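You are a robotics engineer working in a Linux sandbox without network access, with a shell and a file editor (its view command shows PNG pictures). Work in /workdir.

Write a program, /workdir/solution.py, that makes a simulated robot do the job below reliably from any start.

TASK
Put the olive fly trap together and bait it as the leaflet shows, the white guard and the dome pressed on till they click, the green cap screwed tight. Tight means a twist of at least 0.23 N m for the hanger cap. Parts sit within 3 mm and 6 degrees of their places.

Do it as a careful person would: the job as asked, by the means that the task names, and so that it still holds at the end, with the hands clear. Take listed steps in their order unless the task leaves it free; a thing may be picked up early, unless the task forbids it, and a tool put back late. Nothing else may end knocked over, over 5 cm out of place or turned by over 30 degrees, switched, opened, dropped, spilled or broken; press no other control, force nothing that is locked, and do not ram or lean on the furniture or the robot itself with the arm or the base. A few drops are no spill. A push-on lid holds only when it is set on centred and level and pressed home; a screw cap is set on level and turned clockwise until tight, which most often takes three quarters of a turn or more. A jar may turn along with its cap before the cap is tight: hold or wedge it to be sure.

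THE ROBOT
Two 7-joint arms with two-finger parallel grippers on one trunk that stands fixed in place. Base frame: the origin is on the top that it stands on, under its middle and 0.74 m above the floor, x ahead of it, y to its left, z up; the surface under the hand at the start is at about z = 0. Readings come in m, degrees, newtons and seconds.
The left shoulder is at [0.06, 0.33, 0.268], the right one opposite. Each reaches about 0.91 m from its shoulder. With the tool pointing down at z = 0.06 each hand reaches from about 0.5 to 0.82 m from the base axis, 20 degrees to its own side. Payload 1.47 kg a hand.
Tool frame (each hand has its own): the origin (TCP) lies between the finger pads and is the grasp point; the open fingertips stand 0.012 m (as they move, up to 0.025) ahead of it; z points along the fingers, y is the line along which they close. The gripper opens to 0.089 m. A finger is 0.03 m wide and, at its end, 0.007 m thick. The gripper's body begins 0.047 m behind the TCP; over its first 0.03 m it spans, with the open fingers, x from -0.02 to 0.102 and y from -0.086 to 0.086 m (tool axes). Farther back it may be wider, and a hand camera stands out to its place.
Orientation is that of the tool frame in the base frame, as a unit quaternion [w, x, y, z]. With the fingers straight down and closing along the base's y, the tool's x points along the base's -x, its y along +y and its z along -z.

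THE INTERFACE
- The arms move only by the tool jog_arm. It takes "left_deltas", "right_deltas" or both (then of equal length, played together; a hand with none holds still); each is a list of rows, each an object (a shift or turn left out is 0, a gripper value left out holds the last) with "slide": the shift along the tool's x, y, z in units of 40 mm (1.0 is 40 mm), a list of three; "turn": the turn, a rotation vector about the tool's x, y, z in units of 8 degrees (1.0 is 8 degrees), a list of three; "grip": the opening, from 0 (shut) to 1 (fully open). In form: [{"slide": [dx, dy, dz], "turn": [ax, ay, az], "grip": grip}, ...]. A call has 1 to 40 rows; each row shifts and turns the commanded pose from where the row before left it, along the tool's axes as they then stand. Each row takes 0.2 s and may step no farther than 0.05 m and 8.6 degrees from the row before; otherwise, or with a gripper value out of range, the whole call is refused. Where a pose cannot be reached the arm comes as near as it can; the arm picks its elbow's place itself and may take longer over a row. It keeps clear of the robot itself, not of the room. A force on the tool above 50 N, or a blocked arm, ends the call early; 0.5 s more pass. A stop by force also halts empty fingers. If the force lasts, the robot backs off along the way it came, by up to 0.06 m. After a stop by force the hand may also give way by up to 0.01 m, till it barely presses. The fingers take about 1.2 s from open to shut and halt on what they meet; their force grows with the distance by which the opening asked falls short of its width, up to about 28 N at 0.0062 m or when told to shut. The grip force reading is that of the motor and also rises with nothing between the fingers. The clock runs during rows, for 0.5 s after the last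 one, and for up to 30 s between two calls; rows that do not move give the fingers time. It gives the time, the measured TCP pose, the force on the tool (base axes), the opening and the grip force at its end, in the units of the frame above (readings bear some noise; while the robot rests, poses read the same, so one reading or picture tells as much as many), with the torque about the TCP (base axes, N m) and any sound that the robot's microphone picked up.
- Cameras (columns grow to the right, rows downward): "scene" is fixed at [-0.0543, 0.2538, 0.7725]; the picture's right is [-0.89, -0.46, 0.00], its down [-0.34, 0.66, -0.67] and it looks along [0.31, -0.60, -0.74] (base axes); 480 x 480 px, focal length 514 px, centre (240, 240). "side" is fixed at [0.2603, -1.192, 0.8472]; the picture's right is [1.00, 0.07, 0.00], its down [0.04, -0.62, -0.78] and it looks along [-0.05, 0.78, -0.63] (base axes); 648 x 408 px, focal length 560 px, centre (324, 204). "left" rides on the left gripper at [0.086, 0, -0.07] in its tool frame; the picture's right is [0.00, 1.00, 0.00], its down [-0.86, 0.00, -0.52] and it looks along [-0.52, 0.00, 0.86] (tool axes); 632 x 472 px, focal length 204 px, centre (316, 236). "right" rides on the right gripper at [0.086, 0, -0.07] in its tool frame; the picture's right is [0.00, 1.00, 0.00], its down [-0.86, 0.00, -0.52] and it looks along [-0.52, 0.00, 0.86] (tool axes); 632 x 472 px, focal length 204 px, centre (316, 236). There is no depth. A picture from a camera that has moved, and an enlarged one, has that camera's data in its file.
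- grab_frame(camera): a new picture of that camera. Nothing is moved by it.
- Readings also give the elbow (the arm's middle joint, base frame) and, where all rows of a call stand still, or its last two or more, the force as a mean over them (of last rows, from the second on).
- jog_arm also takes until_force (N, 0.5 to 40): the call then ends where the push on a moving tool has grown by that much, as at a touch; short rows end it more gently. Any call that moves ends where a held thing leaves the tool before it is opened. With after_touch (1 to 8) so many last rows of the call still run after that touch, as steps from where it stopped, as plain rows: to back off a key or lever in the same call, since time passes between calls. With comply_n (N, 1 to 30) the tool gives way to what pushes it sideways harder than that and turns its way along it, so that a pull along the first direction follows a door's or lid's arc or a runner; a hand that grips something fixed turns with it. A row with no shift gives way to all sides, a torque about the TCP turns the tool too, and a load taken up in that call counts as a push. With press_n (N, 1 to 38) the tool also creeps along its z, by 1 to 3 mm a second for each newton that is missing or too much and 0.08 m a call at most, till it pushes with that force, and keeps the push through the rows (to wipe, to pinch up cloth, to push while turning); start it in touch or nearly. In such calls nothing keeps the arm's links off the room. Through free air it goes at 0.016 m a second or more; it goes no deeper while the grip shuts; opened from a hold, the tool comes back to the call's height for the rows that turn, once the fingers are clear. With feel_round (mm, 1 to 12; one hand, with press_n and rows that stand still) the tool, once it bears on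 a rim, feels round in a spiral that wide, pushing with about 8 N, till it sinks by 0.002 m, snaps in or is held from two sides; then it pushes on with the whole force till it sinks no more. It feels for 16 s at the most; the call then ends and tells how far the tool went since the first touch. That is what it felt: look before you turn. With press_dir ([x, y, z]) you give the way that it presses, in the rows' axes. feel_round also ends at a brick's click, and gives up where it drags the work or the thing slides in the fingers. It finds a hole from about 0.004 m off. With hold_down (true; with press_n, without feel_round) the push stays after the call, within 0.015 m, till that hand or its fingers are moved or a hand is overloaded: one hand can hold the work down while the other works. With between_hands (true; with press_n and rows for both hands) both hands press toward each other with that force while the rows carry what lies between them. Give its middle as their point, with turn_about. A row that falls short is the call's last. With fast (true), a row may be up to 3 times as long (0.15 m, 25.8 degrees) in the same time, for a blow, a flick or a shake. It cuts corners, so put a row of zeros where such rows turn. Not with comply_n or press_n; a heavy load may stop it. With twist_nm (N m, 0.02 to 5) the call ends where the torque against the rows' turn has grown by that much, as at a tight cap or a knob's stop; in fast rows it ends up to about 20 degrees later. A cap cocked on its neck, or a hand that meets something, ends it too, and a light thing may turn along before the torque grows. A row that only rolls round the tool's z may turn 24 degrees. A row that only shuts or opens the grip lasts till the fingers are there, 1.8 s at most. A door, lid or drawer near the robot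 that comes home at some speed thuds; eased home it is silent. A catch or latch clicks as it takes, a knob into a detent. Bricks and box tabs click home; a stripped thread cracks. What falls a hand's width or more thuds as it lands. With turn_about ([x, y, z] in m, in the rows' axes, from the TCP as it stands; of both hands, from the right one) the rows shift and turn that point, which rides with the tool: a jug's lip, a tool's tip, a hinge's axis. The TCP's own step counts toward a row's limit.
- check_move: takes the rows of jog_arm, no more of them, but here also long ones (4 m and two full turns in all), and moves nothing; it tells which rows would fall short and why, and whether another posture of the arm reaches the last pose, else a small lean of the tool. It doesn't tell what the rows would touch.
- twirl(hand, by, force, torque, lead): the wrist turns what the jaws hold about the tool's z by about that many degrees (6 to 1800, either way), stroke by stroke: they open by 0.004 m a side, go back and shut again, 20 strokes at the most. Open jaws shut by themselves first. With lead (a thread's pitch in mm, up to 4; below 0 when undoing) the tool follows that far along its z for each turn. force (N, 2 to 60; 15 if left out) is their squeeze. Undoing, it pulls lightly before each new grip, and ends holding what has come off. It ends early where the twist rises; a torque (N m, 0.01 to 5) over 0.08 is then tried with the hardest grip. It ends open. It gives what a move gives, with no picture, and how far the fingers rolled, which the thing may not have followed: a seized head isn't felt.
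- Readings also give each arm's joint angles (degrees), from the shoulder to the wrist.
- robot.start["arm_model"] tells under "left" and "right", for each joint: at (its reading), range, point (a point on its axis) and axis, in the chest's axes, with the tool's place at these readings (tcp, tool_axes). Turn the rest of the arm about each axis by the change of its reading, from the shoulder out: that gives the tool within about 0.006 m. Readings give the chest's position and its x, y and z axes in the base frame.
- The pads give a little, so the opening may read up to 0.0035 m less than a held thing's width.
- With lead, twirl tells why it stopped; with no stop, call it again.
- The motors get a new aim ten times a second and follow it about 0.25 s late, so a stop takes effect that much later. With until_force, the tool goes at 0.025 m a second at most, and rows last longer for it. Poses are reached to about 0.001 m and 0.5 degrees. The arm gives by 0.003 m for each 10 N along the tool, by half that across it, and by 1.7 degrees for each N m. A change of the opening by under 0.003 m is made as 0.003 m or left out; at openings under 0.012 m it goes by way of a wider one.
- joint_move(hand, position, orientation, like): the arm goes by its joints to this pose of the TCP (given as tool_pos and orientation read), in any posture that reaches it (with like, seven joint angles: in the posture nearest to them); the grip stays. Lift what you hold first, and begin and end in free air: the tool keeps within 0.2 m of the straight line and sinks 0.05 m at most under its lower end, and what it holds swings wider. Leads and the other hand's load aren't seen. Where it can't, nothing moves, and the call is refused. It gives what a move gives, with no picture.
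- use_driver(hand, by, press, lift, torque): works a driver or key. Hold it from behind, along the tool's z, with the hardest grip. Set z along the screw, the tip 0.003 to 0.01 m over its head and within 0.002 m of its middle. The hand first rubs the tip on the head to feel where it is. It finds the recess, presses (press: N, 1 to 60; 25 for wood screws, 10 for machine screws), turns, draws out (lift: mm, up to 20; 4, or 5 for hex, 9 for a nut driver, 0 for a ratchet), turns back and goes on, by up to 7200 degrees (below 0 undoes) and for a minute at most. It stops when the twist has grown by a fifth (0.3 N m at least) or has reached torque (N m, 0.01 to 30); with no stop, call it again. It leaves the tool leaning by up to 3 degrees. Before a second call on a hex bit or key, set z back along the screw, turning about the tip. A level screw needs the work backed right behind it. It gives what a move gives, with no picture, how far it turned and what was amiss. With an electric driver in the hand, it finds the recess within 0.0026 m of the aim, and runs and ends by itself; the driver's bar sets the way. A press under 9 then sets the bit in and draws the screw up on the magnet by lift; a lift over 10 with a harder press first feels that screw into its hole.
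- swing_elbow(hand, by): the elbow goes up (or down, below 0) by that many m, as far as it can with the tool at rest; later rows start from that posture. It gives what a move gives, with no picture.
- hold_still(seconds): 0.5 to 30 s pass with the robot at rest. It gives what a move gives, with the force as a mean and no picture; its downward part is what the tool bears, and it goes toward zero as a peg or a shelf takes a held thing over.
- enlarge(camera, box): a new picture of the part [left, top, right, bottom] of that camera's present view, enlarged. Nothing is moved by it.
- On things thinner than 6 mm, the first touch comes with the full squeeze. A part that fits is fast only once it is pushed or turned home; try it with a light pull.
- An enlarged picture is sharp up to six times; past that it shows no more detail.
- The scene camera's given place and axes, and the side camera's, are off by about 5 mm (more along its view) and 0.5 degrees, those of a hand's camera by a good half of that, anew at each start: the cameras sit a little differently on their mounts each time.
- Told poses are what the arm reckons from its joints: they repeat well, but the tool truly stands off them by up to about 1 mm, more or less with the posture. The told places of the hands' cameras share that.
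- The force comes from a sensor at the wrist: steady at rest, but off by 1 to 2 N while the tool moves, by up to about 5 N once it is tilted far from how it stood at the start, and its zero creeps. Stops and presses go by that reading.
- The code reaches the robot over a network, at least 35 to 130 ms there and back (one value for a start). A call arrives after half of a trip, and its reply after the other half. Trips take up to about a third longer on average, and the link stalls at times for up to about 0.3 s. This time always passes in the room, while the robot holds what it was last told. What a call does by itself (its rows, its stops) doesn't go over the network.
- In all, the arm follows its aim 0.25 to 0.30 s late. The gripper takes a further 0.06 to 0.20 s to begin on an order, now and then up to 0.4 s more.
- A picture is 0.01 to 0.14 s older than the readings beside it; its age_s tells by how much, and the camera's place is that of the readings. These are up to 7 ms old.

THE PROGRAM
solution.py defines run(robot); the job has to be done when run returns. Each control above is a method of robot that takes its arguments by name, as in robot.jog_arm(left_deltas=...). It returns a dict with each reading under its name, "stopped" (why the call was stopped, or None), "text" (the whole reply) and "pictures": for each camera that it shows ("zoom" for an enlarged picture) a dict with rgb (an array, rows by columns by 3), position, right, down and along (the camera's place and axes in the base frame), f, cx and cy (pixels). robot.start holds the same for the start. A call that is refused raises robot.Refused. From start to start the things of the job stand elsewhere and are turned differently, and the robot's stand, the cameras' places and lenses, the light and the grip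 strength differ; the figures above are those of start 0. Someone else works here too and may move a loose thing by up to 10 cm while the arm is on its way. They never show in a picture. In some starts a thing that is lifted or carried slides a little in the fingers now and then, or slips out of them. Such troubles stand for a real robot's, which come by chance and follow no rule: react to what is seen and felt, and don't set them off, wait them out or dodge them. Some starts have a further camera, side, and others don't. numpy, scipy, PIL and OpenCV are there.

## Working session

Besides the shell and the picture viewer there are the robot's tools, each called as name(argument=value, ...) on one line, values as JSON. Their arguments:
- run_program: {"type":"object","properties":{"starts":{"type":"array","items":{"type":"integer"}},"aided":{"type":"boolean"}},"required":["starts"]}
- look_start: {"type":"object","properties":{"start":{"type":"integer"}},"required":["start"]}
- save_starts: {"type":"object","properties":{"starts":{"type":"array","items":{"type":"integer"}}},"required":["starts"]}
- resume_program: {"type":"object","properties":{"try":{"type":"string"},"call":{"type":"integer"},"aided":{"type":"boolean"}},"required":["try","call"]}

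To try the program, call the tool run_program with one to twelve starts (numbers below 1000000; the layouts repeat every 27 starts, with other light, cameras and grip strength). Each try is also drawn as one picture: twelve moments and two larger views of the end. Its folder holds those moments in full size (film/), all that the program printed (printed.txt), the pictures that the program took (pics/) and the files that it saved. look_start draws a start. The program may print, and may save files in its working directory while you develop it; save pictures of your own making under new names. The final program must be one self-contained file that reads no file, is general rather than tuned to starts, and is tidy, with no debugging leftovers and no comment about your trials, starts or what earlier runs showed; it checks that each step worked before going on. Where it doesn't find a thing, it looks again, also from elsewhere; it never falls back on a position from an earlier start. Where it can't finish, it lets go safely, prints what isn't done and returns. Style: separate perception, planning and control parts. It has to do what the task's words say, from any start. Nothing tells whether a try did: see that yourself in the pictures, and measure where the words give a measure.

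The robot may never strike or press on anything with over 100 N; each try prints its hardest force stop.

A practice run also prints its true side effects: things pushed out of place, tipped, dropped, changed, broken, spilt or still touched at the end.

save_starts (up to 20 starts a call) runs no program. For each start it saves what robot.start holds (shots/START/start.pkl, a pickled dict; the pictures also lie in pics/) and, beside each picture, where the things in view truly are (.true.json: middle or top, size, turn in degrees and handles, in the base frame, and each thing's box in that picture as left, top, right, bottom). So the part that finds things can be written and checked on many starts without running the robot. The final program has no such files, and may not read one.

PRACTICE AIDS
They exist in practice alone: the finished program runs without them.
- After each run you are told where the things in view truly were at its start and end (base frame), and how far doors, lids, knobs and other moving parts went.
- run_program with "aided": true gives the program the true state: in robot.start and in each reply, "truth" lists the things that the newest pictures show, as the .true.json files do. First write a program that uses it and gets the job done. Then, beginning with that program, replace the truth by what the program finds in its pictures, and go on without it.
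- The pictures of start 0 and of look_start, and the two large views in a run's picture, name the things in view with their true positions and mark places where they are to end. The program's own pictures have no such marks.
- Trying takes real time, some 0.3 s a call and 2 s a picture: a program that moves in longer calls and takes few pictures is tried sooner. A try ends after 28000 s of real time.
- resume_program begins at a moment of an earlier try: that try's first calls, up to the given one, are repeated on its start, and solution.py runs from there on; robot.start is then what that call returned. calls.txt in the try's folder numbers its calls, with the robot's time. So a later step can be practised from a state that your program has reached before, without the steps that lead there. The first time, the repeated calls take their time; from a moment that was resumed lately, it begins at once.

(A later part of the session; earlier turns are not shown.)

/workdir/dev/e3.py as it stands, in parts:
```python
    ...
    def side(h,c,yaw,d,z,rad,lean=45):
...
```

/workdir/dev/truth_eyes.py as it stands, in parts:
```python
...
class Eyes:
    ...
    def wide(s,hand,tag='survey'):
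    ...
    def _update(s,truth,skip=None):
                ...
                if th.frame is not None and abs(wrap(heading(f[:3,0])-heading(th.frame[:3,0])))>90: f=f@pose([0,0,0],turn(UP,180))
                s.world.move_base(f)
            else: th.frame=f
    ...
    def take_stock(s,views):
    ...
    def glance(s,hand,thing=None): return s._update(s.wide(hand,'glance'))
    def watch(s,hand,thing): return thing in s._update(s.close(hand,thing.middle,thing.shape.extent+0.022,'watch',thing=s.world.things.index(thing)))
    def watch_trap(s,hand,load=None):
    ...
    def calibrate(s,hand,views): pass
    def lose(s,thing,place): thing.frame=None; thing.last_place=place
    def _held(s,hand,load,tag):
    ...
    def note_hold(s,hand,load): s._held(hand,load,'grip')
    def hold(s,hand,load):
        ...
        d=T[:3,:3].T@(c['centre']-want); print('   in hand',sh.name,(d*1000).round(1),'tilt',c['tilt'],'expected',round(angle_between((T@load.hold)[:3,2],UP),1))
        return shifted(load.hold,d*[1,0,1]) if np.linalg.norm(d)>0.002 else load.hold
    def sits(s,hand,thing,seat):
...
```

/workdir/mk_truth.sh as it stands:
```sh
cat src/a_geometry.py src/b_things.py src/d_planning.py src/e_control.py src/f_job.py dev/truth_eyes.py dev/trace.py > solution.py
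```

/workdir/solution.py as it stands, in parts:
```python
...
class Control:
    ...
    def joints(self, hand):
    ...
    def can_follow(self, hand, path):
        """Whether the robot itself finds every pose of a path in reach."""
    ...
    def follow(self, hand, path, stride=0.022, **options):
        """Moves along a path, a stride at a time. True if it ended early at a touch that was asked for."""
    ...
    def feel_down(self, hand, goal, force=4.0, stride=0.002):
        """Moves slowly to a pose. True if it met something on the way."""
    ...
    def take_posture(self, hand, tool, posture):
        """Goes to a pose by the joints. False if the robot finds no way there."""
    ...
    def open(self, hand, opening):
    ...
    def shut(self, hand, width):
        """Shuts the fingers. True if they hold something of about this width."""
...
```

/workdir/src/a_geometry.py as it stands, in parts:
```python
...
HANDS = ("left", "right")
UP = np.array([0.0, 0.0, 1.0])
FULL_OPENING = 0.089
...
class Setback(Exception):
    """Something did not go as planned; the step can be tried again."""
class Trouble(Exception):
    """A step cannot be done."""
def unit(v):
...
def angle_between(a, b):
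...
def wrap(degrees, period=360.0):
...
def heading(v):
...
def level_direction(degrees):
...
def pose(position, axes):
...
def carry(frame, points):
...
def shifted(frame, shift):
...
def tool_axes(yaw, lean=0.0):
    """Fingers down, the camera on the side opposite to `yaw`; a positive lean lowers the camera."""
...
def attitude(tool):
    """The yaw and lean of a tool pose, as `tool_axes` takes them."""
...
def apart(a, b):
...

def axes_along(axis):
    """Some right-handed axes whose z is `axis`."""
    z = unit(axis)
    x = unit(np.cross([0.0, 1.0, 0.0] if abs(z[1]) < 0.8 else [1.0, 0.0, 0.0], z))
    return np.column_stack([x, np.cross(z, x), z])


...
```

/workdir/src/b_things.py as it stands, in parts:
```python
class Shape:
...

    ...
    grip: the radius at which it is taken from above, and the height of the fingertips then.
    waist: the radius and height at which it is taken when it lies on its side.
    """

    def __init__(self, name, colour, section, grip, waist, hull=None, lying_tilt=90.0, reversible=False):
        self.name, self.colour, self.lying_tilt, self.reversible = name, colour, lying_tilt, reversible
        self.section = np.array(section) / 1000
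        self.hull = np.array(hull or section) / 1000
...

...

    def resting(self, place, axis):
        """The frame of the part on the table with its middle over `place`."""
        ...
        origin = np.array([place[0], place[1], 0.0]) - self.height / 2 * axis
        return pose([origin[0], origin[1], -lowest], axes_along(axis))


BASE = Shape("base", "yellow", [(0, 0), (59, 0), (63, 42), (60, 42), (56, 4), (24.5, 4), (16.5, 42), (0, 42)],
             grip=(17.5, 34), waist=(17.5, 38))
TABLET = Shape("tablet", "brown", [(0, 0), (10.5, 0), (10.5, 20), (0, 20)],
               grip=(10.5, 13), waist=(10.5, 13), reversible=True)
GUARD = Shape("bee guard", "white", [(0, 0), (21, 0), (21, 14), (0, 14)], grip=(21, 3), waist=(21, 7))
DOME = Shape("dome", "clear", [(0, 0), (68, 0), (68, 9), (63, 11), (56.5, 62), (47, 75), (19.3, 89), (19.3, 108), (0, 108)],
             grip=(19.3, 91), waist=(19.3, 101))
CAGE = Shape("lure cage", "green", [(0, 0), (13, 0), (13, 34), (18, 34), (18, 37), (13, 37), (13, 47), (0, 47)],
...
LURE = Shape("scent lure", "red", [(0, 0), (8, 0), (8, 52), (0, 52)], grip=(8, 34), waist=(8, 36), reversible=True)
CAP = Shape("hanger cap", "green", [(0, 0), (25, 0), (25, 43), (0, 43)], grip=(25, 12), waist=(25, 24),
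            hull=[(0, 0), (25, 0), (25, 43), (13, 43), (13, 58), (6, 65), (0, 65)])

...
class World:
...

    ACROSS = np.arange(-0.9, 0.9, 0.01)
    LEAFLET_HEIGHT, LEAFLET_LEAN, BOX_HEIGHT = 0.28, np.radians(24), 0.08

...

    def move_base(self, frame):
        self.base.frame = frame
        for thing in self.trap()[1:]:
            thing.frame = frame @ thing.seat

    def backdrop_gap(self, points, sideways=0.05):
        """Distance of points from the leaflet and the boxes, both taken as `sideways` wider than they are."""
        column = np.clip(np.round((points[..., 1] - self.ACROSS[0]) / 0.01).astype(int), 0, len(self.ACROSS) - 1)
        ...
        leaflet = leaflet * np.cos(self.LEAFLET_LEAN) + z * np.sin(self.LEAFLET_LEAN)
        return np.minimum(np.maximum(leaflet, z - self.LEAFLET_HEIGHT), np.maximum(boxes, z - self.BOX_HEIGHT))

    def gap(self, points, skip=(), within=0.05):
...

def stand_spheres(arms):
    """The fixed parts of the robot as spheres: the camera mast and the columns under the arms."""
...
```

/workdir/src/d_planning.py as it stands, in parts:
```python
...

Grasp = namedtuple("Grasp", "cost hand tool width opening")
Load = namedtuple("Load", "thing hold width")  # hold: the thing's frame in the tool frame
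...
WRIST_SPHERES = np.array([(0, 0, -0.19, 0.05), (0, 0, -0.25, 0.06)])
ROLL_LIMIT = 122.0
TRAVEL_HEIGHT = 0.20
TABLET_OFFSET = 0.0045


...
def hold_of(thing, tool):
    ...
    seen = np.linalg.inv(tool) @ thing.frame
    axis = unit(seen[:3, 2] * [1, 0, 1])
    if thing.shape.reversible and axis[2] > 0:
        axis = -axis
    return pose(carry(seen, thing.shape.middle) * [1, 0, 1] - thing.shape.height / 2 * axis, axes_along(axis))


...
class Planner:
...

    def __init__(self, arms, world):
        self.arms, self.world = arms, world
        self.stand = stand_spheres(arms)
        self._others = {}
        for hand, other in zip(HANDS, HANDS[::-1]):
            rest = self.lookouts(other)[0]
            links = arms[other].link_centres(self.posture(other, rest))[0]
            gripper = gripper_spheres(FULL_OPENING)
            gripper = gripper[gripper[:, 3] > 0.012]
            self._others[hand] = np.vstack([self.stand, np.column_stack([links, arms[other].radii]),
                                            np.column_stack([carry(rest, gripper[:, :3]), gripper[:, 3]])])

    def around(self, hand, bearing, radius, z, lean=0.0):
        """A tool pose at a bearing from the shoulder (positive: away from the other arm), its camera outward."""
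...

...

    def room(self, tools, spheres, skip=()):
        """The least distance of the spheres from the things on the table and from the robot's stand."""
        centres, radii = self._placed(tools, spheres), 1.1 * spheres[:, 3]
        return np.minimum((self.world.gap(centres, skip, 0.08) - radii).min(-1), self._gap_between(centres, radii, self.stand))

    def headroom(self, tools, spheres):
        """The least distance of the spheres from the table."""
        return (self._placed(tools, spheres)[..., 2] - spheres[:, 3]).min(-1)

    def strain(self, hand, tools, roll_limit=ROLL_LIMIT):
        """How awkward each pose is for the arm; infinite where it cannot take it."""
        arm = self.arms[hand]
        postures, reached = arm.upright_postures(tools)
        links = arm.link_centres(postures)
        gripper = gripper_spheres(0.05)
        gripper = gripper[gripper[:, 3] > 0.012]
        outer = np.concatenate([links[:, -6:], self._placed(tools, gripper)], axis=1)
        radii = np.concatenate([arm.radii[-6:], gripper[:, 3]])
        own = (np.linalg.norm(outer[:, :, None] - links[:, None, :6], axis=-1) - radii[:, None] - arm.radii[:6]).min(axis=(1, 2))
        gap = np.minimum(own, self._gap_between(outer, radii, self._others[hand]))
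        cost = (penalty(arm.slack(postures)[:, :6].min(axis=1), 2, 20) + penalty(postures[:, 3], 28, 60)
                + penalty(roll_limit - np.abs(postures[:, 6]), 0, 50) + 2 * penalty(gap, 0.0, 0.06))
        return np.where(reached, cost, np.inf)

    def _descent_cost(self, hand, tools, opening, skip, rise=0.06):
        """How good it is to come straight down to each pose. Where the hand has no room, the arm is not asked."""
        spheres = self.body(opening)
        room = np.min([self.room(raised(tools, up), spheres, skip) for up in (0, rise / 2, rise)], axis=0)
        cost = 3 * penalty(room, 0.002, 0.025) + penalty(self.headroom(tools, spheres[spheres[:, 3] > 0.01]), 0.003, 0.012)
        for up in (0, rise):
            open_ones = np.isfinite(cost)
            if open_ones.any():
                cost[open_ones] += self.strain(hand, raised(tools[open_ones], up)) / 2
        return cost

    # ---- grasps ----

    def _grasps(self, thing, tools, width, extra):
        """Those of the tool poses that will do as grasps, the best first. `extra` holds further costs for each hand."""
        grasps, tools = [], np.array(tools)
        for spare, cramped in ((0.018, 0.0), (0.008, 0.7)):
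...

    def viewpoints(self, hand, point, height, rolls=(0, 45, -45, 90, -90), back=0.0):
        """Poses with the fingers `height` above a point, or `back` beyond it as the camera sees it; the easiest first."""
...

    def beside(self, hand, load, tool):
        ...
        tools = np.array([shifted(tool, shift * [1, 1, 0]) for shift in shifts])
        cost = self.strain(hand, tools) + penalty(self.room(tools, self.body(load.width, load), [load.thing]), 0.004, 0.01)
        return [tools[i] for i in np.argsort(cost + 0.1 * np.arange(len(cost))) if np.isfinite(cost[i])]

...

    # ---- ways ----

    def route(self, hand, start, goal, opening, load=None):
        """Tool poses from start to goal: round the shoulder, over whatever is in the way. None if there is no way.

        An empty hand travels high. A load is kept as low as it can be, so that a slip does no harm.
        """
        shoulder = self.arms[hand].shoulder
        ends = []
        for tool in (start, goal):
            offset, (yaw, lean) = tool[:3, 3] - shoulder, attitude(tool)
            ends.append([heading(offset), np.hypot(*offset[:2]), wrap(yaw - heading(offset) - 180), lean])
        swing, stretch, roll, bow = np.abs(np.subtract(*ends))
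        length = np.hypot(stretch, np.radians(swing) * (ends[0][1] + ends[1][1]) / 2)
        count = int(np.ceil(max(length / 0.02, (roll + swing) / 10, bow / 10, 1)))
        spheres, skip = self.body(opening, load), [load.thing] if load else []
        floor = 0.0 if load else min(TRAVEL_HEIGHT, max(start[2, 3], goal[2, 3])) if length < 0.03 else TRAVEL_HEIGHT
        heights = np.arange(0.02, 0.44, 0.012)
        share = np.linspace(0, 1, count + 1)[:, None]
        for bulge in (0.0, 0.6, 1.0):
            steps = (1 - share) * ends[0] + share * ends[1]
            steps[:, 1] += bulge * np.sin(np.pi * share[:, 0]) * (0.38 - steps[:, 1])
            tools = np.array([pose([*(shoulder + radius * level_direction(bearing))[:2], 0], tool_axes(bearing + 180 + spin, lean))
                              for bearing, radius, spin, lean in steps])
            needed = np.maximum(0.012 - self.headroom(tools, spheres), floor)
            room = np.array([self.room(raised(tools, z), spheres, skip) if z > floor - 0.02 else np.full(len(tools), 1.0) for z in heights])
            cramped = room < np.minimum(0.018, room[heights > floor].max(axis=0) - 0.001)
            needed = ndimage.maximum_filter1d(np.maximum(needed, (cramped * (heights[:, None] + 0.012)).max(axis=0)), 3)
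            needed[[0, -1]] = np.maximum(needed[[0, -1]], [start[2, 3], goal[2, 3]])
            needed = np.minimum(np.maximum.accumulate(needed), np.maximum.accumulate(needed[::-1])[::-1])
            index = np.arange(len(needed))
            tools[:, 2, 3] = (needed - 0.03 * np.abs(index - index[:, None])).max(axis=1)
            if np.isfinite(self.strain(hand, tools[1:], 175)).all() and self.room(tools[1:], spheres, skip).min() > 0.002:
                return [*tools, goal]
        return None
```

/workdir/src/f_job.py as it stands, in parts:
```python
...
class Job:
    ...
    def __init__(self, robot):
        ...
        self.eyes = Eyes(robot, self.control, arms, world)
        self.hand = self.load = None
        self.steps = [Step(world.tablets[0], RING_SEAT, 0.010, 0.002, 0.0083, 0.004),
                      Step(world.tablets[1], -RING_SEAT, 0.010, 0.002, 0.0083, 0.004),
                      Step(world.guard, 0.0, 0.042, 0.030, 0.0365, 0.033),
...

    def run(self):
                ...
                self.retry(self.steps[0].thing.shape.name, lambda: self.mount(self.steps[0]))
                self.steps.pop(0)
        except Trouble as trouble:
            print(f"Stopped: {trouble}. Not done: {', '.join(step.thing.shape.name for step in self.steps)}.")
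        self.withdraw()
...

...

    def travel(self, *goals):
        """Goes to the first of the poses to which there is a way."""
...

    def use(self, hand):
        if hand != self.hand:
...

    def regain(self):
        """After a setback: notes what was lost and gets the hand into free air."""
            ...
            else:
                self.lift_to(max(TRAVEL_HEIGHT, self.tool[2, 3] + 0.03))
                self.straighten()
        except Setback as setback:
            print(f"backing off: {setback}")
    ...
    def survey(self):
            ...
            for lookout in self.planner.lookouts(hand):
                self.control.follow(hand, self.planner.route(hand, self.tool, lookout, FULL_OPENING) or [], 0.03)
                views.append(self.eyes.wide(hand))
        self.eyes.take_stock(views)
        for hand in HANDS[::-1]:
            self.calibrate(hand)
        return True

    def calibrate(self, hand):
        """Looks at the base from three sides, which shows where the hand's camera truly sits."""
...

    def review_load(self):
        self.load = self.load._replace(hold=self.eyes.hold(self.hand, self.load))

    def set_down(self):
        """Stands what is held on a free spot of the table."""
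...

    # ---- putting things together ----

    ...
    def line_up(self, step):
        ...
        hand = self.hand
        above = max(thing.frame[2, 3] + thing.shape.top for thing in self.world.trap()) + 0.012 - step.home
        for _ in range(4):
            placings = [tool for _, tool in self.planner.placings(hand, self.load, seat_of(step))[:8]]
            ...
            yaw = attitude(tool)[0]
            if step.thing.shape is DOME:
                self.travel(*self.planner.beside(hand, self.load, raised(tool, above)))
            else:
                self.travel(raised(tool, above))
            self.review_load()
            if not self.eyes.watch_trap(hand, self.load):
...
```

```bash
cd /workdir && cat tru.py rect.py | head -60; cat > t4.py <<'EOF'
import numpy as np
from tru import truth
for s in range(14):
    T=truth(s); L=[t for t in T if 'leaflet' in t['name']][0]; B=[t for t in T if 'box' in t['name']]
    P=np.array([t['centre'][:2] for t in T if 'leaflet' not in t['name'] and 'box' not in t['name']])
    print(s,'leaf',np.round(L['centre'][:2],2),'boxes',[np.round(b['centre'][:2],2).tolist() for b in B],np.round(B[0]['size'],2),'parts dy %.2f..%.2f  dx %.2f..%.2f'%(*(np.array([P[:,1].min(),P[:,1].max()])-L['centre'][1]),*(np.array([P[:,0].min(),P[:,0].max()])-L['centre'][0])),len(P))
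EOF
python t4.py; ls shots/1 shots/1/pics
```

```text
import json,glob,pickle,sys
def truth(s):
    d={}
    for f in glob.glob(f'shots/{s}/pics/*.true.json'):
        for t in json.load(open(f))['things']:
            d[(t['name'],tuple(t['centre']))]=t
    return sorted(d.values(),key=lambda t:t['name'])
if __name__=='__main__':
  for s in range(14):
    st=pickle.load(open(f'shots/{s}/start.pkl','rb'))
    print('---',s,list(st['pictures']),st['left_tool_pos'],st['right_tool_pos'],st['chest position'],st['chest axes'][0])
    for t in truth(s):
        print('   ',t['name'],t['centre'],t['size'],t['yaw'],t['tilt'])
import numpy as np, json, cv2
from PIL import Image, ImageDraw
def load(f):
    c=json.load(open(f[:-4]+'.json')); c={k:(np.array(v) if isinstance(v,list) else v) for k,v in c.items()}
    c['rgb']=np.array(Image.open(f).convert('RGB')); return c
def proj(c,X):
    d=X-c['position']; z=d@c['along']
    return np.stack([c['cx']+c['f']*(d@c['right'])/z,c['cy']+c['f']*(d@c['down'])/z],-1)
def rect(c,O,U,V,ur,vr,s,grid=10):
    us=np.arange(ur[0]*s,ur[1]*s)/s; vs=np.arange(vr[0]*s,vr[1]*s)[::-1]/s
    X=np.array(O)+us[None,:,None]*np.array(U)/1000+vs[:,None,None]*np.array(V)/1000
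    p=(proj(c,X)-0.5).astype(np.float32)
    im=Image.fromarray(cv2.remap(c['rgb'],p[...,0],p[...,1],cv2.INTER_CUBIC))
    d=ImageDraw.Draw(im,'RGBA')
    for u in range(int(np.ceil(ur[0]/grid))*grid,ur[1],grid):
        x=(u-ur[0])*s; d.line([x,0,x,im.height],fill=(0,200,255,70)); d.text((x+1,0),str(u),fill=(255,0,0,255))
    for v in range(int(np.ceil(vr[0]/grid))*grid,vr[1],grid):
        y=im.height-1-(v-vr[0])*s; d.line([0,y,im.width,y],fill=(0,200,255,70)); d.text((0,y-10),str(v),fill=(255,0,0,255))
    return im
0 leaf [ 0.58 -0.21] boxes [[0.59, -0.64]] [0.36 0.22 0.08] parts dy -0.28..0.21  dx -0.42..-0.17 8
1 leaf [0.59 0.18] boxes [[0.59, 0.64], [0.59, -0.24]] [0.36 0.22 0.08] parts dy -0.40..0.35  dx -0.46..-0.23 8
shots/1:
pics
start.pkl

shots/1/pics:
000_left.json
000_left.png
000_left.true.json
000_right.json
000_right.png
000_right.true.json
000_scene.json
000_scene.png
000_scene.true.json
000_side.json
000_side.png
000_side.true.jsonTraceback (most recent call last):
  File "/workdir/t4.py", line 6, in <module>
    print(s,'leaf',np.round(L['centre'][:2],2),'boxes',[np.round(b['centre'][:2],2).tolist() for b in B],np.round(B[0]['size'],2),'parts dy %.2f..%.2f  dx %.2f..%.2f'%(*(np.array([P[:,1].min(),P[:,1].max()])-L['centre'][1]),*(np.array([P[:,0].min(),P[:,0].max()])-L['centre'][0])),len(P))
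                                                                                                                  ~^^^
IndexError: list index out of range
```

```bash
cd /workdir && sed -i 's/,np.round(B\[0\]\[.size.\],2)//' t4.py && python t4.py; ls shots/*/pics/000_side.png | tr '\n' ' '; cat mont.py; python mont.py v/sides.png 3 520 $(ls shots/{1,2,3,4,5,6,7,8,9,10,11,12,13}/pics/000_side.png 2>/dev/null | head -9)
```

```text
0 leaf [ 0.58 -0.21] boxes [[0.59, -0.64]] parts dy -0.28..0.21  dx -0.42..-0.17 8
1 leaf [0.59 0.18] boxes [[0.59, 0.64], [0.59, -0.24]] parts dy -0.40..0.35  dx -0.46..-0.23 8
2 leaf [ 0.56 -0.12] boxes [] parts dy -0.30..0.30  dx -0.51..-0.12 8
3 leaf [0.56 0.01] boxes [[0.59, -0.44]] parts dy -0.34..0.16  dx -0.47..-0.16 8
4 leaf [ 0.56 -0.21] boxes [[0.59, 0.24]] parts dy -0.27..0.31  dx -0.44..-0.17 8
5 leaf [ 0.6 -0. ] boxes [[0.59, 0.44]] parts dy -0.38..0.32  dx -0.42..-0.18 8
6 leaf [0.55 0.14] boxes [[0.54, 0.59]] parts dy -0.33..0.23  dx -0.49..-0.27 8
7 leaf [ 0.57 -0.26] boxes [[0.59, 0.19], [0.59, -0.69]] parts dy -0.27..0.30  dx -0.44..-0.17 8
8 leaf [ 0.6  -0.27] boxes [[0.59, 0.19], [0.59, -0.69]] parts dy -0.16..0.21  dx -0.48..-0.14 8
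9 leaf [ 0.52 -0.26] boxes [[0.54, 0.19], [0.54, -0.69]] parts dy -0.37..0.18  dx -0.40..-0.22 8
10 leaf [0.61 0.11] boxes [[0.59, 0.54]] parts dy -0.40..0.35  dx -0.43..-0.23 8
11 leaf [ 0.55 -0.13] boxes [[0.54, -0.59]] parts dy -0.33..0.23  dx -0.54..-0.27 8
12 leaf [0.55 0.1 ] boxes [[0.59, 0.54]] parts dy -0.31..0.25  dx -0.39..-0.13 8
13 leaf [ 0.59 -0.22] boxes [[0.59, 0.24], [0.59, -0.64]] parts dy -0.25..0.25  dx -0.43..-0.21 8
shots/0/pics/000_side.png shots/1/pics/000_side.png shots/10/pics/000_side.png shots/11/pics/000_side.png shots/12/pics/000_side.png shots/13/pics/000_side.png shots/2/pics/000_side.png shots/3/pics/000_side.png shots/4/pics/000_side.png shots/5/pics/000_side.png shots/6/pics/000_side.png shots/7/pics/000_side.png shots/8/pics/000_side.png shots/9/pics/000_side.png import sys
from PIL import Image
def mont(files,out,cols=2,w=None):
    ims=[Image.open(f).convert('RGB') if isinstance(f,str) else f for f in files]
    if w: ims=[m.resize((w,int(m.height*w/m.width)),Image.LANCZOS) for m in ims]
    W=max(m.width for m in ims); H=max(m.height for m in ims)
    rows=(len(ims)+cols-1)//cols
    o=Image.new('RGB',(W*cols,H*rows))
    for i,m in enumerate(ims): o.paste(m,((i%cols)*W,(i//cols)*H))
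    o.save(out)
if __name__=='__main__':
    mont(sys.argv[4:],sys.argv[1],int(sys.argv[2]),int(sys.argv[3]) or None)
```

View /workdir/v/sides.png

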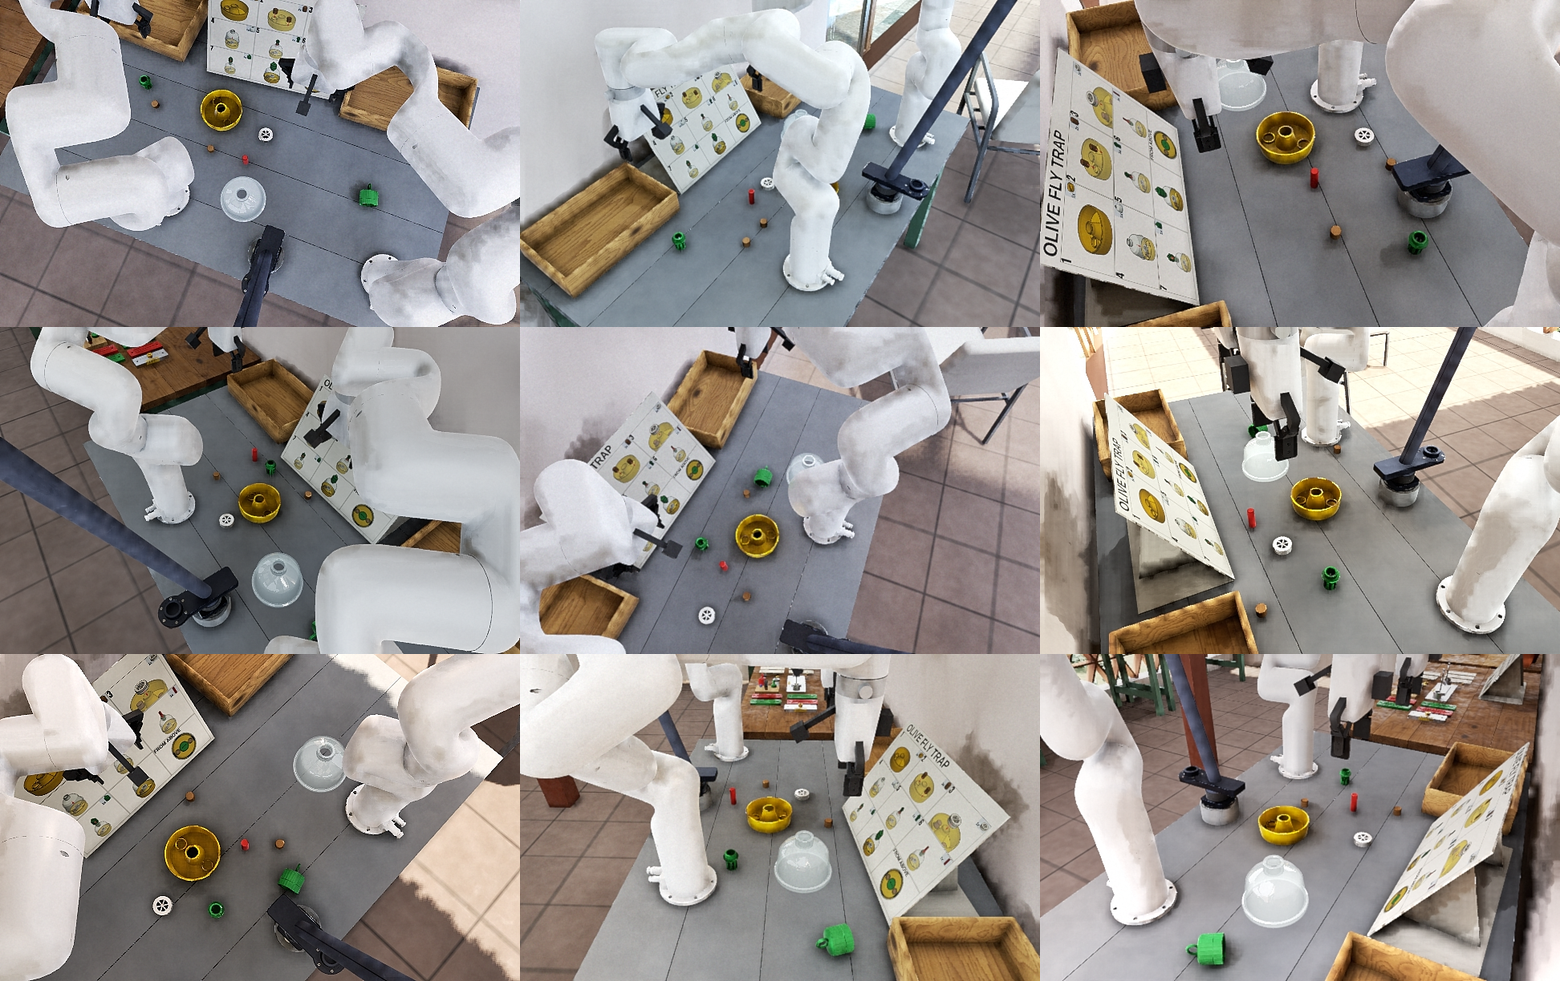

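```bash
cd /workdir && python - <<'EOF'
import re
p='src/b_things.py'; s=open(p).read()
s=s.replace('''    def move_base(self, frame):
        self.base.frame = frame
        for thing in self.trap()[1:]:
            thing.frame = frame @ thing.seat
''','''    def place(self, thing, frame):
        """Notes where a thing is, or that this is not known. What is mounted on the base goes with it."""
        thing.frame = frame
        for mounted in self.trap()[1:] if thing is self.base else ():
            mounted.frame = None if frame is None else frame @ mounted.seat

    def handle(self, thing):
        """The part by which a thing is lifted, and how high that part's lower end is on the thing."""
        for part in (self.dome, self.guard) if thing is self.base else ():
            if part.seat is not None:
                return part.shape, part.seat[2, 3]
        return thing.shape, 0.0

    @property
    def midline(self):
        """The y of the leaflet's middle, which is about that of the table."""
        stands = self.ACROSS[np.isfinite(self.leaflet_front)]
        return stands.mean() if len(stands) else 0.0
''')
s=s.replace('''        return np.minimum(np.maximum(leaflet, z - self.LEAFLET_HEIGHT), np.maximum(boxes, z - self.BOX_HEIGHT))
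''','''        wall = min(self.leaflet_front.min(), 0.52) + self.LEAFLET_DEPTH - points[..., 0]
        return np.min([np.maximum(leaflet, z - self.LEAFLET_HEIGHT), np.maximum(boxes, z - self.BOX_HEIGHT), wall], axis=0)
''')
s=s.replace('''    LEAFLET_HEIGHT, LEAFLET_LEAN, BOX_HEIGHT = 0.28, np.radians(24), 0.08''','''    LEAFLET_HEIGHT, LEAFLET_DEPTH, LEAFLET_LEAN, BOX_HEIGHT = 0.28, 0.22, np.radians(24), 0.08''')
s=s.replace('''Distance of points from the leaflet and the boxes, both taken as `sideways` wider than they are.''','''Distance of points from the wall, the leaflet and the boxes, these taken as `sideways` wider than they are.''')
s=s[:s.index('def stand_spheres')]+'''def mast_spheres():
    spheres = [(0, 0, z, 0.053) for z in (0.0, 0.03, 0.06)]
    spheres += [(x, y, 0.1, 0.02) for x in np.arange(-0.1, 0.07, 0.02) for y in (-0.02, 0.02)]
    spheres += [(-0.005 - 0.26 * (z - 0.11), 0, z, 0.025) for z in np.arange(0.12, 0.66, 0.03)]
    return np.array(spheres)


def column_spheres(arms):
    """The columns on which the arms stand."""
    return np.array([(*arm.shoulder[:2], z, radius) for arm in arms.values()
                     for z, radius in ((-0.01, 0.066), (0.04, 0.05), (0.08, 0.05), (0.12, 0.05), (0.16, 0.05))])
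'''
s=s.replace('''    waist: the radius and height at which it is taken when it lies on its side.
''','''    waist: the radius and height at which it is taken to be moved on the table.
    rights_from: how far it may lean and still fall on its feet when it is let go.
''')
s=s.replace("hull=None, lying_tilt=90.0, reversible=False):","hull=None, lying_tilt=90.0, rights_from=0.0, reversible=False):")
s=s.replace("        self.name, self.colour, self.lying_tilt, self.reversible = name, colour, lying_tilt, reversible\n","        self.name, self.colour, self.reversible = name, colour, reversible\n        self.lying_tilt, self.rights_from = lying_tilt, rights_from\n")
s=s.replace("grip=(10.5, 13), waist=(10.5, 13), reversible=True)","grip=(10.5, 13), waist=(10.5, 13), rights_from=22, reversible=True)")
s=s.replace("grip=(21, 3), waist=(21, 7))","grip=(21, 3), waist=(21, 8), rights_from=60)")
s=s.replace("grip=(25, 12), waist=(25, 24),\n","grip=(25, 12), waist=(25, 24), rights_from=15,\n")
s=s.replace("waist=(19.3, 101))","waist=(19.3, 100))")
open(p,'w').write(s)

p='src/d_planning.py'; s=open(p).read()
s=s.replace('''Grasp = namedtuple("Grasp", "cost hand tool width opening")''','''Grasp = namedtuple("Grasp", "cost hand tool way_out width opening")  # way_out: the direction in which the hand backs off''')
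s=s.replace('''ROLL_LIMIT = 122.0
''','''ROLL_LIMIT = 122.0
LEAN_RANGE = (-58.0, 40.0)
APPROACH = 0.07
''')
s=s.replace('''    axis = unit(seen[:3, 2] * [1, 0, 1])
    if thing.shape.reversible and axis[2] > 0:
        axis = -axis
    return pose(carry(seen, thing.shape.middle) * [1, 0, 1] - thing.shape.height / 2 * axis, axes_along(axis))
''','''    axis = unit(seen[:3, 2] * [1, 0, 1])
    if thing.shape.reversible and axis[2] > 0:
        axis = -axis
    return pose(carry(seen, thing.shape.middle) * [1, 0, 1] - thing.shape.height / 2 * axis, axes_along(axis, seen[:3, 0]))
''')
a=s.index("    def __init__(self, arms, world):"); b=s.index("    def around(")
s=s[:a]+'''    def __init__(self, arms, world):
        self.arms, self.world = arms, world
        self.stand = np.vstack([mast_spheres(), column_spheres(arms)])
        self._robot = {}
        for hand, other in zip(HANDS, HANDS[::-1]):
            rest = self.lookouts(other)[0]
            gripper = gripper_spheres(FULL_OPENING)
            gripper = gripper[gripper[:, 3] > 0.012]
            shunned = np.vstack([column_spheres(arms), np.column_stack([carry(rest, gripper[:, :3]), gripper[:, 3]]),
                                 np.column_stack([arms[other].link_centres(self.posture(other, rest))[0], arms[other].radii])])
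            self._robot[hand] = np.vstack([mast_spheres(), shunned + [0, 0, 0, SELF_MARGIN]])

'''+s[b:]
s=s.replace("APPROACH = 0.07\n","APPROACH = 0.07\nSELF_MARGIN = 0.02\n")
a=s.index("    def room(self"); b=s.index("    def viewpoints(")
s=s[:a]+'''    def room(self, tools, spheres, skip=()):
        """The least distance of the spheres from the things on the table."""
        return (self.world.gap(self._placed(tools, spheres), skip, 0.08) - 1.1 * spheres[:, 3]).min(-1)

    def headroom(self, tools, spheres):
        """The least distance of the spheres from the table."""
        return (self._placed(tools, spheres)[..., 2] - spheres[:, 3]).min(-1)

    def _self_gap(self, hand, postures, opening):
        """The least distance of the hand and the forearm from the rest of the robot."""
        arm = self.arms[hand]
        links, gripper = arm.link_centres(postures), gripper_spheres(opening)
        gripper = gripper[(gripper[:, 3] > 0.01) | (np.abs(gripper[:, 0]) > 0.01) & (gripper[:, 2] > gripper[:, 2].max() - 0.001)]
        outer = np.concatenate([links[:, -6:], self._placed(arm.tool_poses(postures), gripper)], axis=1)
        radii = np.concatenate([arm.radii[-6:], gripper[:, 3]])
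        own = (np.linalg.norm(outer[:, :, None] - links[:, None, :6], axis=-1) - radii[:, None] - arm.radii[:6]).min(axis=(1, 2))
        return np.minimum(own, self._gap_between(outer, radii, self._robot[hand]))

    def strain(self, hand, tools, opening=0.05, roll_limit=ROLL_LIMIT):
        """How awkward each pose is for the arm; infinite where it cannot take it."""
        arm = self.arms[hand]
        postures, reached = arm.upright_postures(tools)
        roll = np.abs(postures[:, 6])
        cost = (penalty(arm.slack(postures)[:, :6].min(axis=1), 2, 20) + penalty(postures[:, 3], 28, 60)
                + 3 * penalty(170 - roll, 0, 105) + 3 * penalty(self._self_gap(hand, postures, opening), 0.002, 0.045))
        return np.where(reached & (roll < roll_limit), cost, np.inf)

    def _approach_cost(self, hand, tools, opening, skip, ways_out=UP, roll_limit=ROLL_LIMIT):
        """How good it is to come up to each pose in a straight line. Where the hand has no room, the arm is not asked."""
        spheres = self.body(opening)
        stages = np.array([tools] * 3)
        stages[..., :3, 3] += np.multiply.outer([0, APPROACH / 2, APPROACH], np.broadcast_to(ways_out, (len(tools), 3)))
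        room = np.min([self.room(stage, spheres, skip) for stage in stages], axis=0)
        cost = 3 * penalty(room, 0.002, 0.025) + penalty(self.headroom(tools, spheres[spheres[:, 3] > 0.01]), 0.003, 0.012)
        for stage in stages[[0, 2]]:
            fit = np.isfinite(cost)
            if fit.any():
                cost[fit] += self.strain(hand, stage[fit], opening, roll_limit) / 2
        return cost

    # ---- grasps ----

    def _grasps(self, thing, tools, width, extra, roll_limit=ROLL_LIMIT):
        """Those of the tool poses that will do as grasps, the best first. `extra` holds further costs for each hand."""
        grasps, tools = [], np.array(tools)
        skip = self.world.trap() if thing is self.world.base else [thing]
        leaning = tools[:, 2, 2] > -0.99
        for spare, slanted, awkward in ((0.018, False, 0.0), (0.018, True, 0.1), (0.008, False, 0.7), (0.008, True, 0.8)):
            opening, ways_out = width + spare, -tools[:, :3, 2] if slanted else np.tile(UP, (len(tools), 1))
            bulk = self.body(opening)[self.body(opening)[:, 3] > 0.01]
            free = (self.headroom(tools, self.body(width)) > 0.0002) & (self.room(tools, bulk) > 0.002) & (leaning | (not slanted))
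            for hand in HANDS:
                fit = free & np.isfinite(extra[hand])
                if fit.any():
                    cost = self._approach_cost(hand, tools[fit], opening, skip, ways_out[fit], roll_limit) + extra[hand][fit] + awkward
                    grasps += [Grasp(c, hand, tool, way_out, width, opening)
                               for c, tool, way_out in zip(cost, tools[fit], ways_out[fit]) if np.isfinite(c)]
        return sorted(grasps, key=lambda grasp: grasp.cost)

    @staticmethod
    def _seating_loads(thing):
        """The ways of holding a thing from above in which it can be put on its seat."""
        shape = thing.shape
        width = 2 * shape.grip_radius
        return [Load(thing, pose([offset, 0, shape.grip_height + fingertip_reach(width)], tool_axes(0)), width)
                for offset in ((TABLET_OFFSET, -TABLET_OFFSET) if shape is TABLET else (0.0,))]

    def _seating_cost(self, hand, load, seat):
        return min((cost for cost, _ in self.placings(hand, load, seat)), default=np.inf)

    def seating_costs(self, thing, seat):
        """For each hand, how hard it is to put a thing on its seat where the trap now stands."""
        return {hand: min(self._seating_cost(hand, load, seat) for load in self._seating_loads(thing)) for hand in HANDS}

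    def seating_grasps(self, thing, seat):
        """Grasps from above with which the same hand can put an upright thing on its seat."""
        if thing.tilt > 20:
            return []
        loads = self._seating_loads(thing)
        tools = [tool_for(load.hold, thing.frame[:3, 3], yaw, 0) for load in loads for yaw in YAWS]
        extra = {hand: np.repeat([self._seating_cost(hand, load, seat) for load in loads], len(YAWS)) for hand in HANDS}
        return self._grasps(thing, tools, loads[0].width, extra)

    def staging_grasps(self, thing):
        """Grasps with which a thing can be put elsewhere on the table; those with which it can be stood up cost less."""
        shape, lift = self.world.handle(thing)
        axis = thing.frame[:3, 2]
        if 20 < thing.tilt < 160:
            attitudes = [(heading(axis) + flip, lean) for flip in (0, 180) for lean in (-58, -50, -42, -30, -15, 0, 10, 20, 28, 34, 40)]
        elif thing is self.world.base:
            attitudes = [(yaw, lean) for yaw in YAWS for lean in (-10, 0, 10)]
        else:
            attitudes = [(yaw, lean) for yaw in YAWS for lean in (-50, -35, -20, 0, 20, 30, 40)]
        tools, costs = [], []
        for end in (1, -1) if shape.reversible and thing.tilt > 20 else (1,):
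            point = thing.middle + end * (lift + shape.waist_height - thing.shape.height / 2) * axis
            for yaw, lean in attitudes:
                axes = tool_axes(yaw, lean)
                for cost, spot in self._pad_spots(shape, point, end * axis, axes, lift):
                    tools.append(pose(point - axes @ spot, axes))
                    costs.append(cost + abs(lean) / 60)
        if not tools:
            return []
        return self._grasps(thing, tools, 2 * shape.waist_radius, {hand: np.array(costs) for hand in HANDS}, 160)

    @staticmethod
    def _pad_spots(shape, point, axis, axes, lift):
        """Where between the pads to have a point on a thing's axis, as (cost, place in the tool frame).

        The pads must stay off the table, now and once the thing has been turned upright. Besides the
        safest spot there is one nearer to the fingertips, for a thing that stands in a corner.
        """
        along = axes.T @ axis
        lean = float(np.degrees(np.arctan2(-along[0], -along[2])))
        final = np.clip(lean, *LEAN_RANGE)
        tip = fingertip_reach(2 * shape.waist_radius)
        spots = np.array([(x, 0, tip - depth) for x in np.arange(-0.011, 0.0111, 0.001) for depth in np.arange(0.003, 0.022, 0.001)])
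        corners = np.array([(-0.016, 0, tip), (0.016, 0, tip)]) - spots[:, None]
        shoulder = lift + shape.grip_height if axis[2] > 0.9 and shape in (DOME, BASE) else lift + 0.0016
        cover = np.minimum(0.016 - np.abs(spots[:, 0]), tip - spots[:, 2])
        cost = np.where(point[2] + (corners @ axes[2]).min(axis=1) > shoulder, 2 * np.clip(1 - cover / 0.012, 0, 1) ** 2, np.inf)
        fall = np.maximum(0.0, 0.0015 - shape.waist_height - (corners @ tool_axes(0, final)[2]).min(axis=1))
        stands = (fall < (0.008 if shape.rights_from > 20 else 0.0005)) & (abs(lean - final) <= shape.rights_from)
        cost += np.where(stands, 100 * fall + abs(lean - final) / 15, 4.0)
        reach = spots @ axes.T @ unit(axes[:, 2] * [1, 1, 0])
        return [(cost[i], spots[i]) for i in {np.argmin(cost), np.argmin(cost - 90 * reach)} if np.isfinite(cost[i])]

    # ---- where to put things ----

    def placings(self, hand, load, seat):
        """Tool poses that put a held thing on its seat, as (cost, pose), the best first."""
        shape, hold = load.thing.shape, load.hold
        lean = upright_lean(hold)
        origin = (self.world.base.frame @ seat)[:3, 3]
        tips = (np.linalg.inv(hold) @ [0, 0, fingertip_reach(load.width), 1])[:3]
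        if abs(lean) > 10 or tips[2] < shape.grip_height - 0.005 or np.hypot(*tips[:2]) > 0.011:
            return []
        yaws = YAWS
        if shape is TABLET:
            offset = -(tool_axes(0, lean) @ (hold[:3, 3] - [0, 0, fingertip_reach(load.width)]))[0]
            if abs(abs(offset) - TABLET_OFFSET) > 0.0016 + 0.1 * (tips[2] - shape.grip_height) or abs(lean) > 6:
                return []
            yaws = [heading(origin - self.world.base.frame[:3, 3]) + (180 if offset > 0 else 0)]
        tools = np.array([tool_for(hold, origin, yaw, lean) for yaw in yaws])
        cost = self._approach_cost(hand, tools, load.width + 0.01, [load.thing] + self.world.trap())
        return [(cost[i], tools[i]) for i in np.argsort(cost) if np.isfinite(cost[i])]

    def _free_spots(self, load, near, shunned):
        """Spots on the table with room for what is held, and their costs: nearness counts, and distance from the shunned places."""
        spots = np.array([(x, self.world.midline + y, 0.0) for x in np.arange(0.1, 0.52, 0.03) for y in np.arange(-0.45, 0.46, 0.03)])
        probes = spots + [0, 0, 0.02]
        free = np.minimum(self.world.gap(probes, within=0.2), self._gap_between(probes[:, None], 0.03, self.stand))
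        cost = 2 * penalty(free - load.thing.shape.radius, 0.02, 0.075) + 3 * np.linalg.norm((spots - near)[:, :2], axis=1)
        for place in shunned:
            cost += 1.5 * np.exp(-(np.linalg.norm((spots - place)[:, :2], axis=1) / 0.06) ** 2)
        return spots[np.isfinite(cost)], cost[np.isfinite(cost)]

    def _handiness(self, hand, spots, spread):
        """How awkward it is for a hand to work straight down on each spot, and `spread` around it."""
        shoulder = self.arms[hand].shoulder
        shifts = [spread * level_direction(bearing) for bearing in (0, 90, 180, 270)] if spread else [0.0]
        return np.max([self.strain(hand, np.array([pose(spot + shift + z * UP, tool_axes(heading(spot - shoulder) + 180)) for spot in spots]))
                       for shift in shifts for z in (0.04, 0.16)], axis=0)

    def set_downs(self, hand, load, lean, near, shunned, takers):
        """Tool poses that leave a held thing on a free spot of the table, as (cost, pose), the best first.

        From there one of the hands in `takers` must be able to take it from above if it stands,
        and some hand to stand it up if it lies.
        """
        stands = abs(upright_lean(load.hold) - lean) <= load.thing.shape.rights_from + 3
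        spots, cost = self._free_spots(load, near, shunned)
        if stands and len(spots):
            spread = 0.05 if load.thing is self.world.base else 0.0
            cost += 2 * np.min([self._handiness(taker, spots, spread) for taker in takers], axis=0)
        best = [i for i in np.argsort(cost)[:120] if np.isfinite(cost[i])]
        if not best:
            return []
        lowest = self.headroom(pose([0, 0, 0], tool_axes(0, lean))[None], self.body(load.width, load))[0]
        tools = np.array([at_height(tool_for(load.hold, spots[i], yaw, lean), -lowest) for i in best for yaw in YAWS[::2]])
        cost = np.repeat(cost[best], len(YAWS[::2])) + self._approach_cost(hand, tools, load.width + 0.012, [], roll_limit=160)
        fit = np.flatnonzero(np.isfinite(cost))
        if not stands and len(fit):
            frames = tools[fit] @ load.hold
            next_tools = np.array([pose(frame[:3, 3] + 0.008 * UP, tool_axes(heading(frame[:3, 2]) + 180, 34)) for frame in frames])
            cost[fit] += 2 * np.min([self._approach_cost(taker, next_tools, load.width + 0.018, []) for taker in HANDS], axis=0)
        return [(cost[i], tools[i]) for i in np.argsort(cost) if np.isfinite(cost[i])]

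'''+s[b:]
a=s.index("    # ---- ways ----")
s=s[:a]+'''    # ---- ways ----

    def sweep_is_free(self, hand, start, goal, opening):
        """Whether the empty hand keeps well clear of everything while the joints go evenly from one posture to another."""
        postures = np.linspace(start, goal, 25)
        tools, spheres = self.arms[hand].tool_poses(postures), self.body(opening)
        return (self.room(tools, spheres).min() > 0.025 and self.headroom(tools, spheres).min() > 0.06
                and self._self_gap(hand, postures, opening).min() > 0.002)

    def route(self, hand, start, goal, opening, load=None):
        """Tool poses from start to goal: round the shoulder, over whatever is in the way. None if there is no way.

        An empty hand travels high. A load is kept as low as it can be, so that a slip does no harm.
        """
        shoulder = self.arms[hand].shoulder
        first, last = (np.array([heading(tool[:3, 3] - shoulder), np.hypot(*(tool[:3, 3] - shoulder)[:2]),
                                 wrap(attitude(tool)[0] - heading(tool[:3, 3] - shoulder) - 180), attitude(tool)[1]])
                       for tool in (start, goal))
        floor = 0.0 if load else TRAVEL_HEIGHT
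        if apart(start, goal) < 0.03:
            floor = min(floor, max(start[2, 3], goal[2, 3]))
        outward = np.array([0, 1.0, 0, 0])
        detours = [[], [first + (0.38 - first[1]) * outward, last + (0.38 - last[1]) * outward],
                   [np.r_[last[:2], first[2:]]], [np.r_[first[:2], last[2:]]],
                   [first + (last[1] - first[1]) * outward], [last + (first[1] - last[1]) * outward],
                   [first + 0.07 * outward, last + 0.07 * outward], [first - 0.07 * outward, last - 0.07 * outward]]
        for corners in detours:
            steps = [first]
            for corner in [*corners, last]:
                swing, stretch, roll, bow = np.abs(corner - steps[-1])
                count = max(np.hypot(stretch, np.radians(swing) * corner[1]) / 0.02, (roll + swing) / 10, bow / 10, 1)
                steps += list(np.linspace(steps[-1], corner, int(np.ceil(count)) + 1)[1:])
            tools = np.array([pose([*(shoulder + radius * level_direction(bearing))[:2], 0], tool_axes(bearing + 180 + spin, lean))
                              for bearing, radius, spin, lean in steps])
            spheres = self.body(opening, load)
            tools[:, 2, 3] = self._heights(tools, spheres, floor, start[2, 3], goal[2, 3])
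            gaps = np.minimum(self.room(tools, spheres), self._gap_between(self._placed(tools, spheres), spheres[:, 3], self.stand))
            if gaps[1:].min() > 0.002 and np.isfinite(self.strain(hand, tools[1:], opening, 175)).all():
                return [*tools, goal]
        return None

    def _heights(self, tools, spheres, floor, start, goal):
        """Heights for a row of tool poses that clear all things: one rise and one fall, neither too steep."""
        heights = np.arange(max(floor, 0.02), 0.44, 0.012)
        room = np.array([self.room(raised(tools, z), spheres) for z in heights])
        cramped = room < np.minimum(0.018, room.max(axis=0) - 0.001)
        needed = np.maximum(np.maximum(0.012 - self.headroom(tools, spheres), floor), (cramped * (heights[:, None] + 0.012)).max(axis=0))
        needed = ndimage.maximum_filter1d(needed, 3)
        needed[[0, -1]] = np.maximum(needed[[0, -1]], [start, goal])
        needed = np.minimum(np.maximum.accumulate(needed), np.maximum.accumulate(needed[::-1])[::-1])
        index = np.arange(len(needed))
        return (needed - 0.03 * np.abs(index - index[:, None])).max(axis=1)
'''
s=s.replace("self.room(tools, self.body(load.width, load), [load.thing])","self.room(tools, self.body(load.width, load))")
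open(p,'w').write(s)

p='src/a_geometry.py'; s=open(p).read()
s=s.replace('''def axes_along(axis):
    """Some right-handed axes whose z is `axis`."""
    z = unit(axis)
    x = unit(np.cross([0.0, 1.0, 0.0] if abs(z[1]) < 0.8 else [1.0, 0.0, 0.0], z))
''','''def axes_along(axis, across=None):
    """Right-handed axes whose z is `axis`, with x as near to `across` as it can be."""
    z = unit(axis)
    across = np.eye(3)[np.argmin(np.abs(z))] if across is None else across
    x = unit(across - (across @ z) * z)
''')
open(p,'w').write(s)

p='src/b_things.py'; s=open(p).read()
s=s.replace('''    def resting(self, place, axis):''','''    def resting(self, place, axis, across=None):''').replace("-lowest], axes_along(axis))","-lowest], axes_along(axis, across))")
open(p,'w').write(s)

p='src/f_job.py'; s=open(p).read()
s=s.replace("        self.hand = self.load = None\n","        self.hand = self.load = None\n        self.calibrated, self.tried = set(), []\n")
s=s.replace("                self.steps.pop(0)\n","                self.steps.pop(0)\n                self.tried = []\n")
a=s.index("    def travel(self"); b=s.index("    def use(self")
s=s[:a]+'''    def leap(self, goal):
        """Takes the empty hand to a high pose by the joints, which brings the elbow on top. False if the way is not free."""
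        hand, control = self.hand, self.control
        posture = self.planner.posture(hand, goal)
        if self.load or np.abs(control.joints(hand) - posture)[:3].max() < 20:
            return False
        for z in (max(TRAVEL_HEIGHT, goal[2, 3] - 0.1), 0.3):
            self.lift_to(z)
            if self.planner.sweep_is_free(hand, control.joints(hand), posture, control.opening(hand)):
                return control.take_posture(hand, goal, posture)
        return False

    def reach(self, goal):
        """Goes to a pose. False if there is no way."""
        if self.leap(goal):
            return True
        path = self.way_to(goal)
        if path:
            self.control.follow(self.hand, path)
        return bool(path)

    def rest(self):
        if self.hand:
            goal = self.planner.lookouts(self.hand)[0]
            if not self.reach(goal):
                self.lift_to(0.33)
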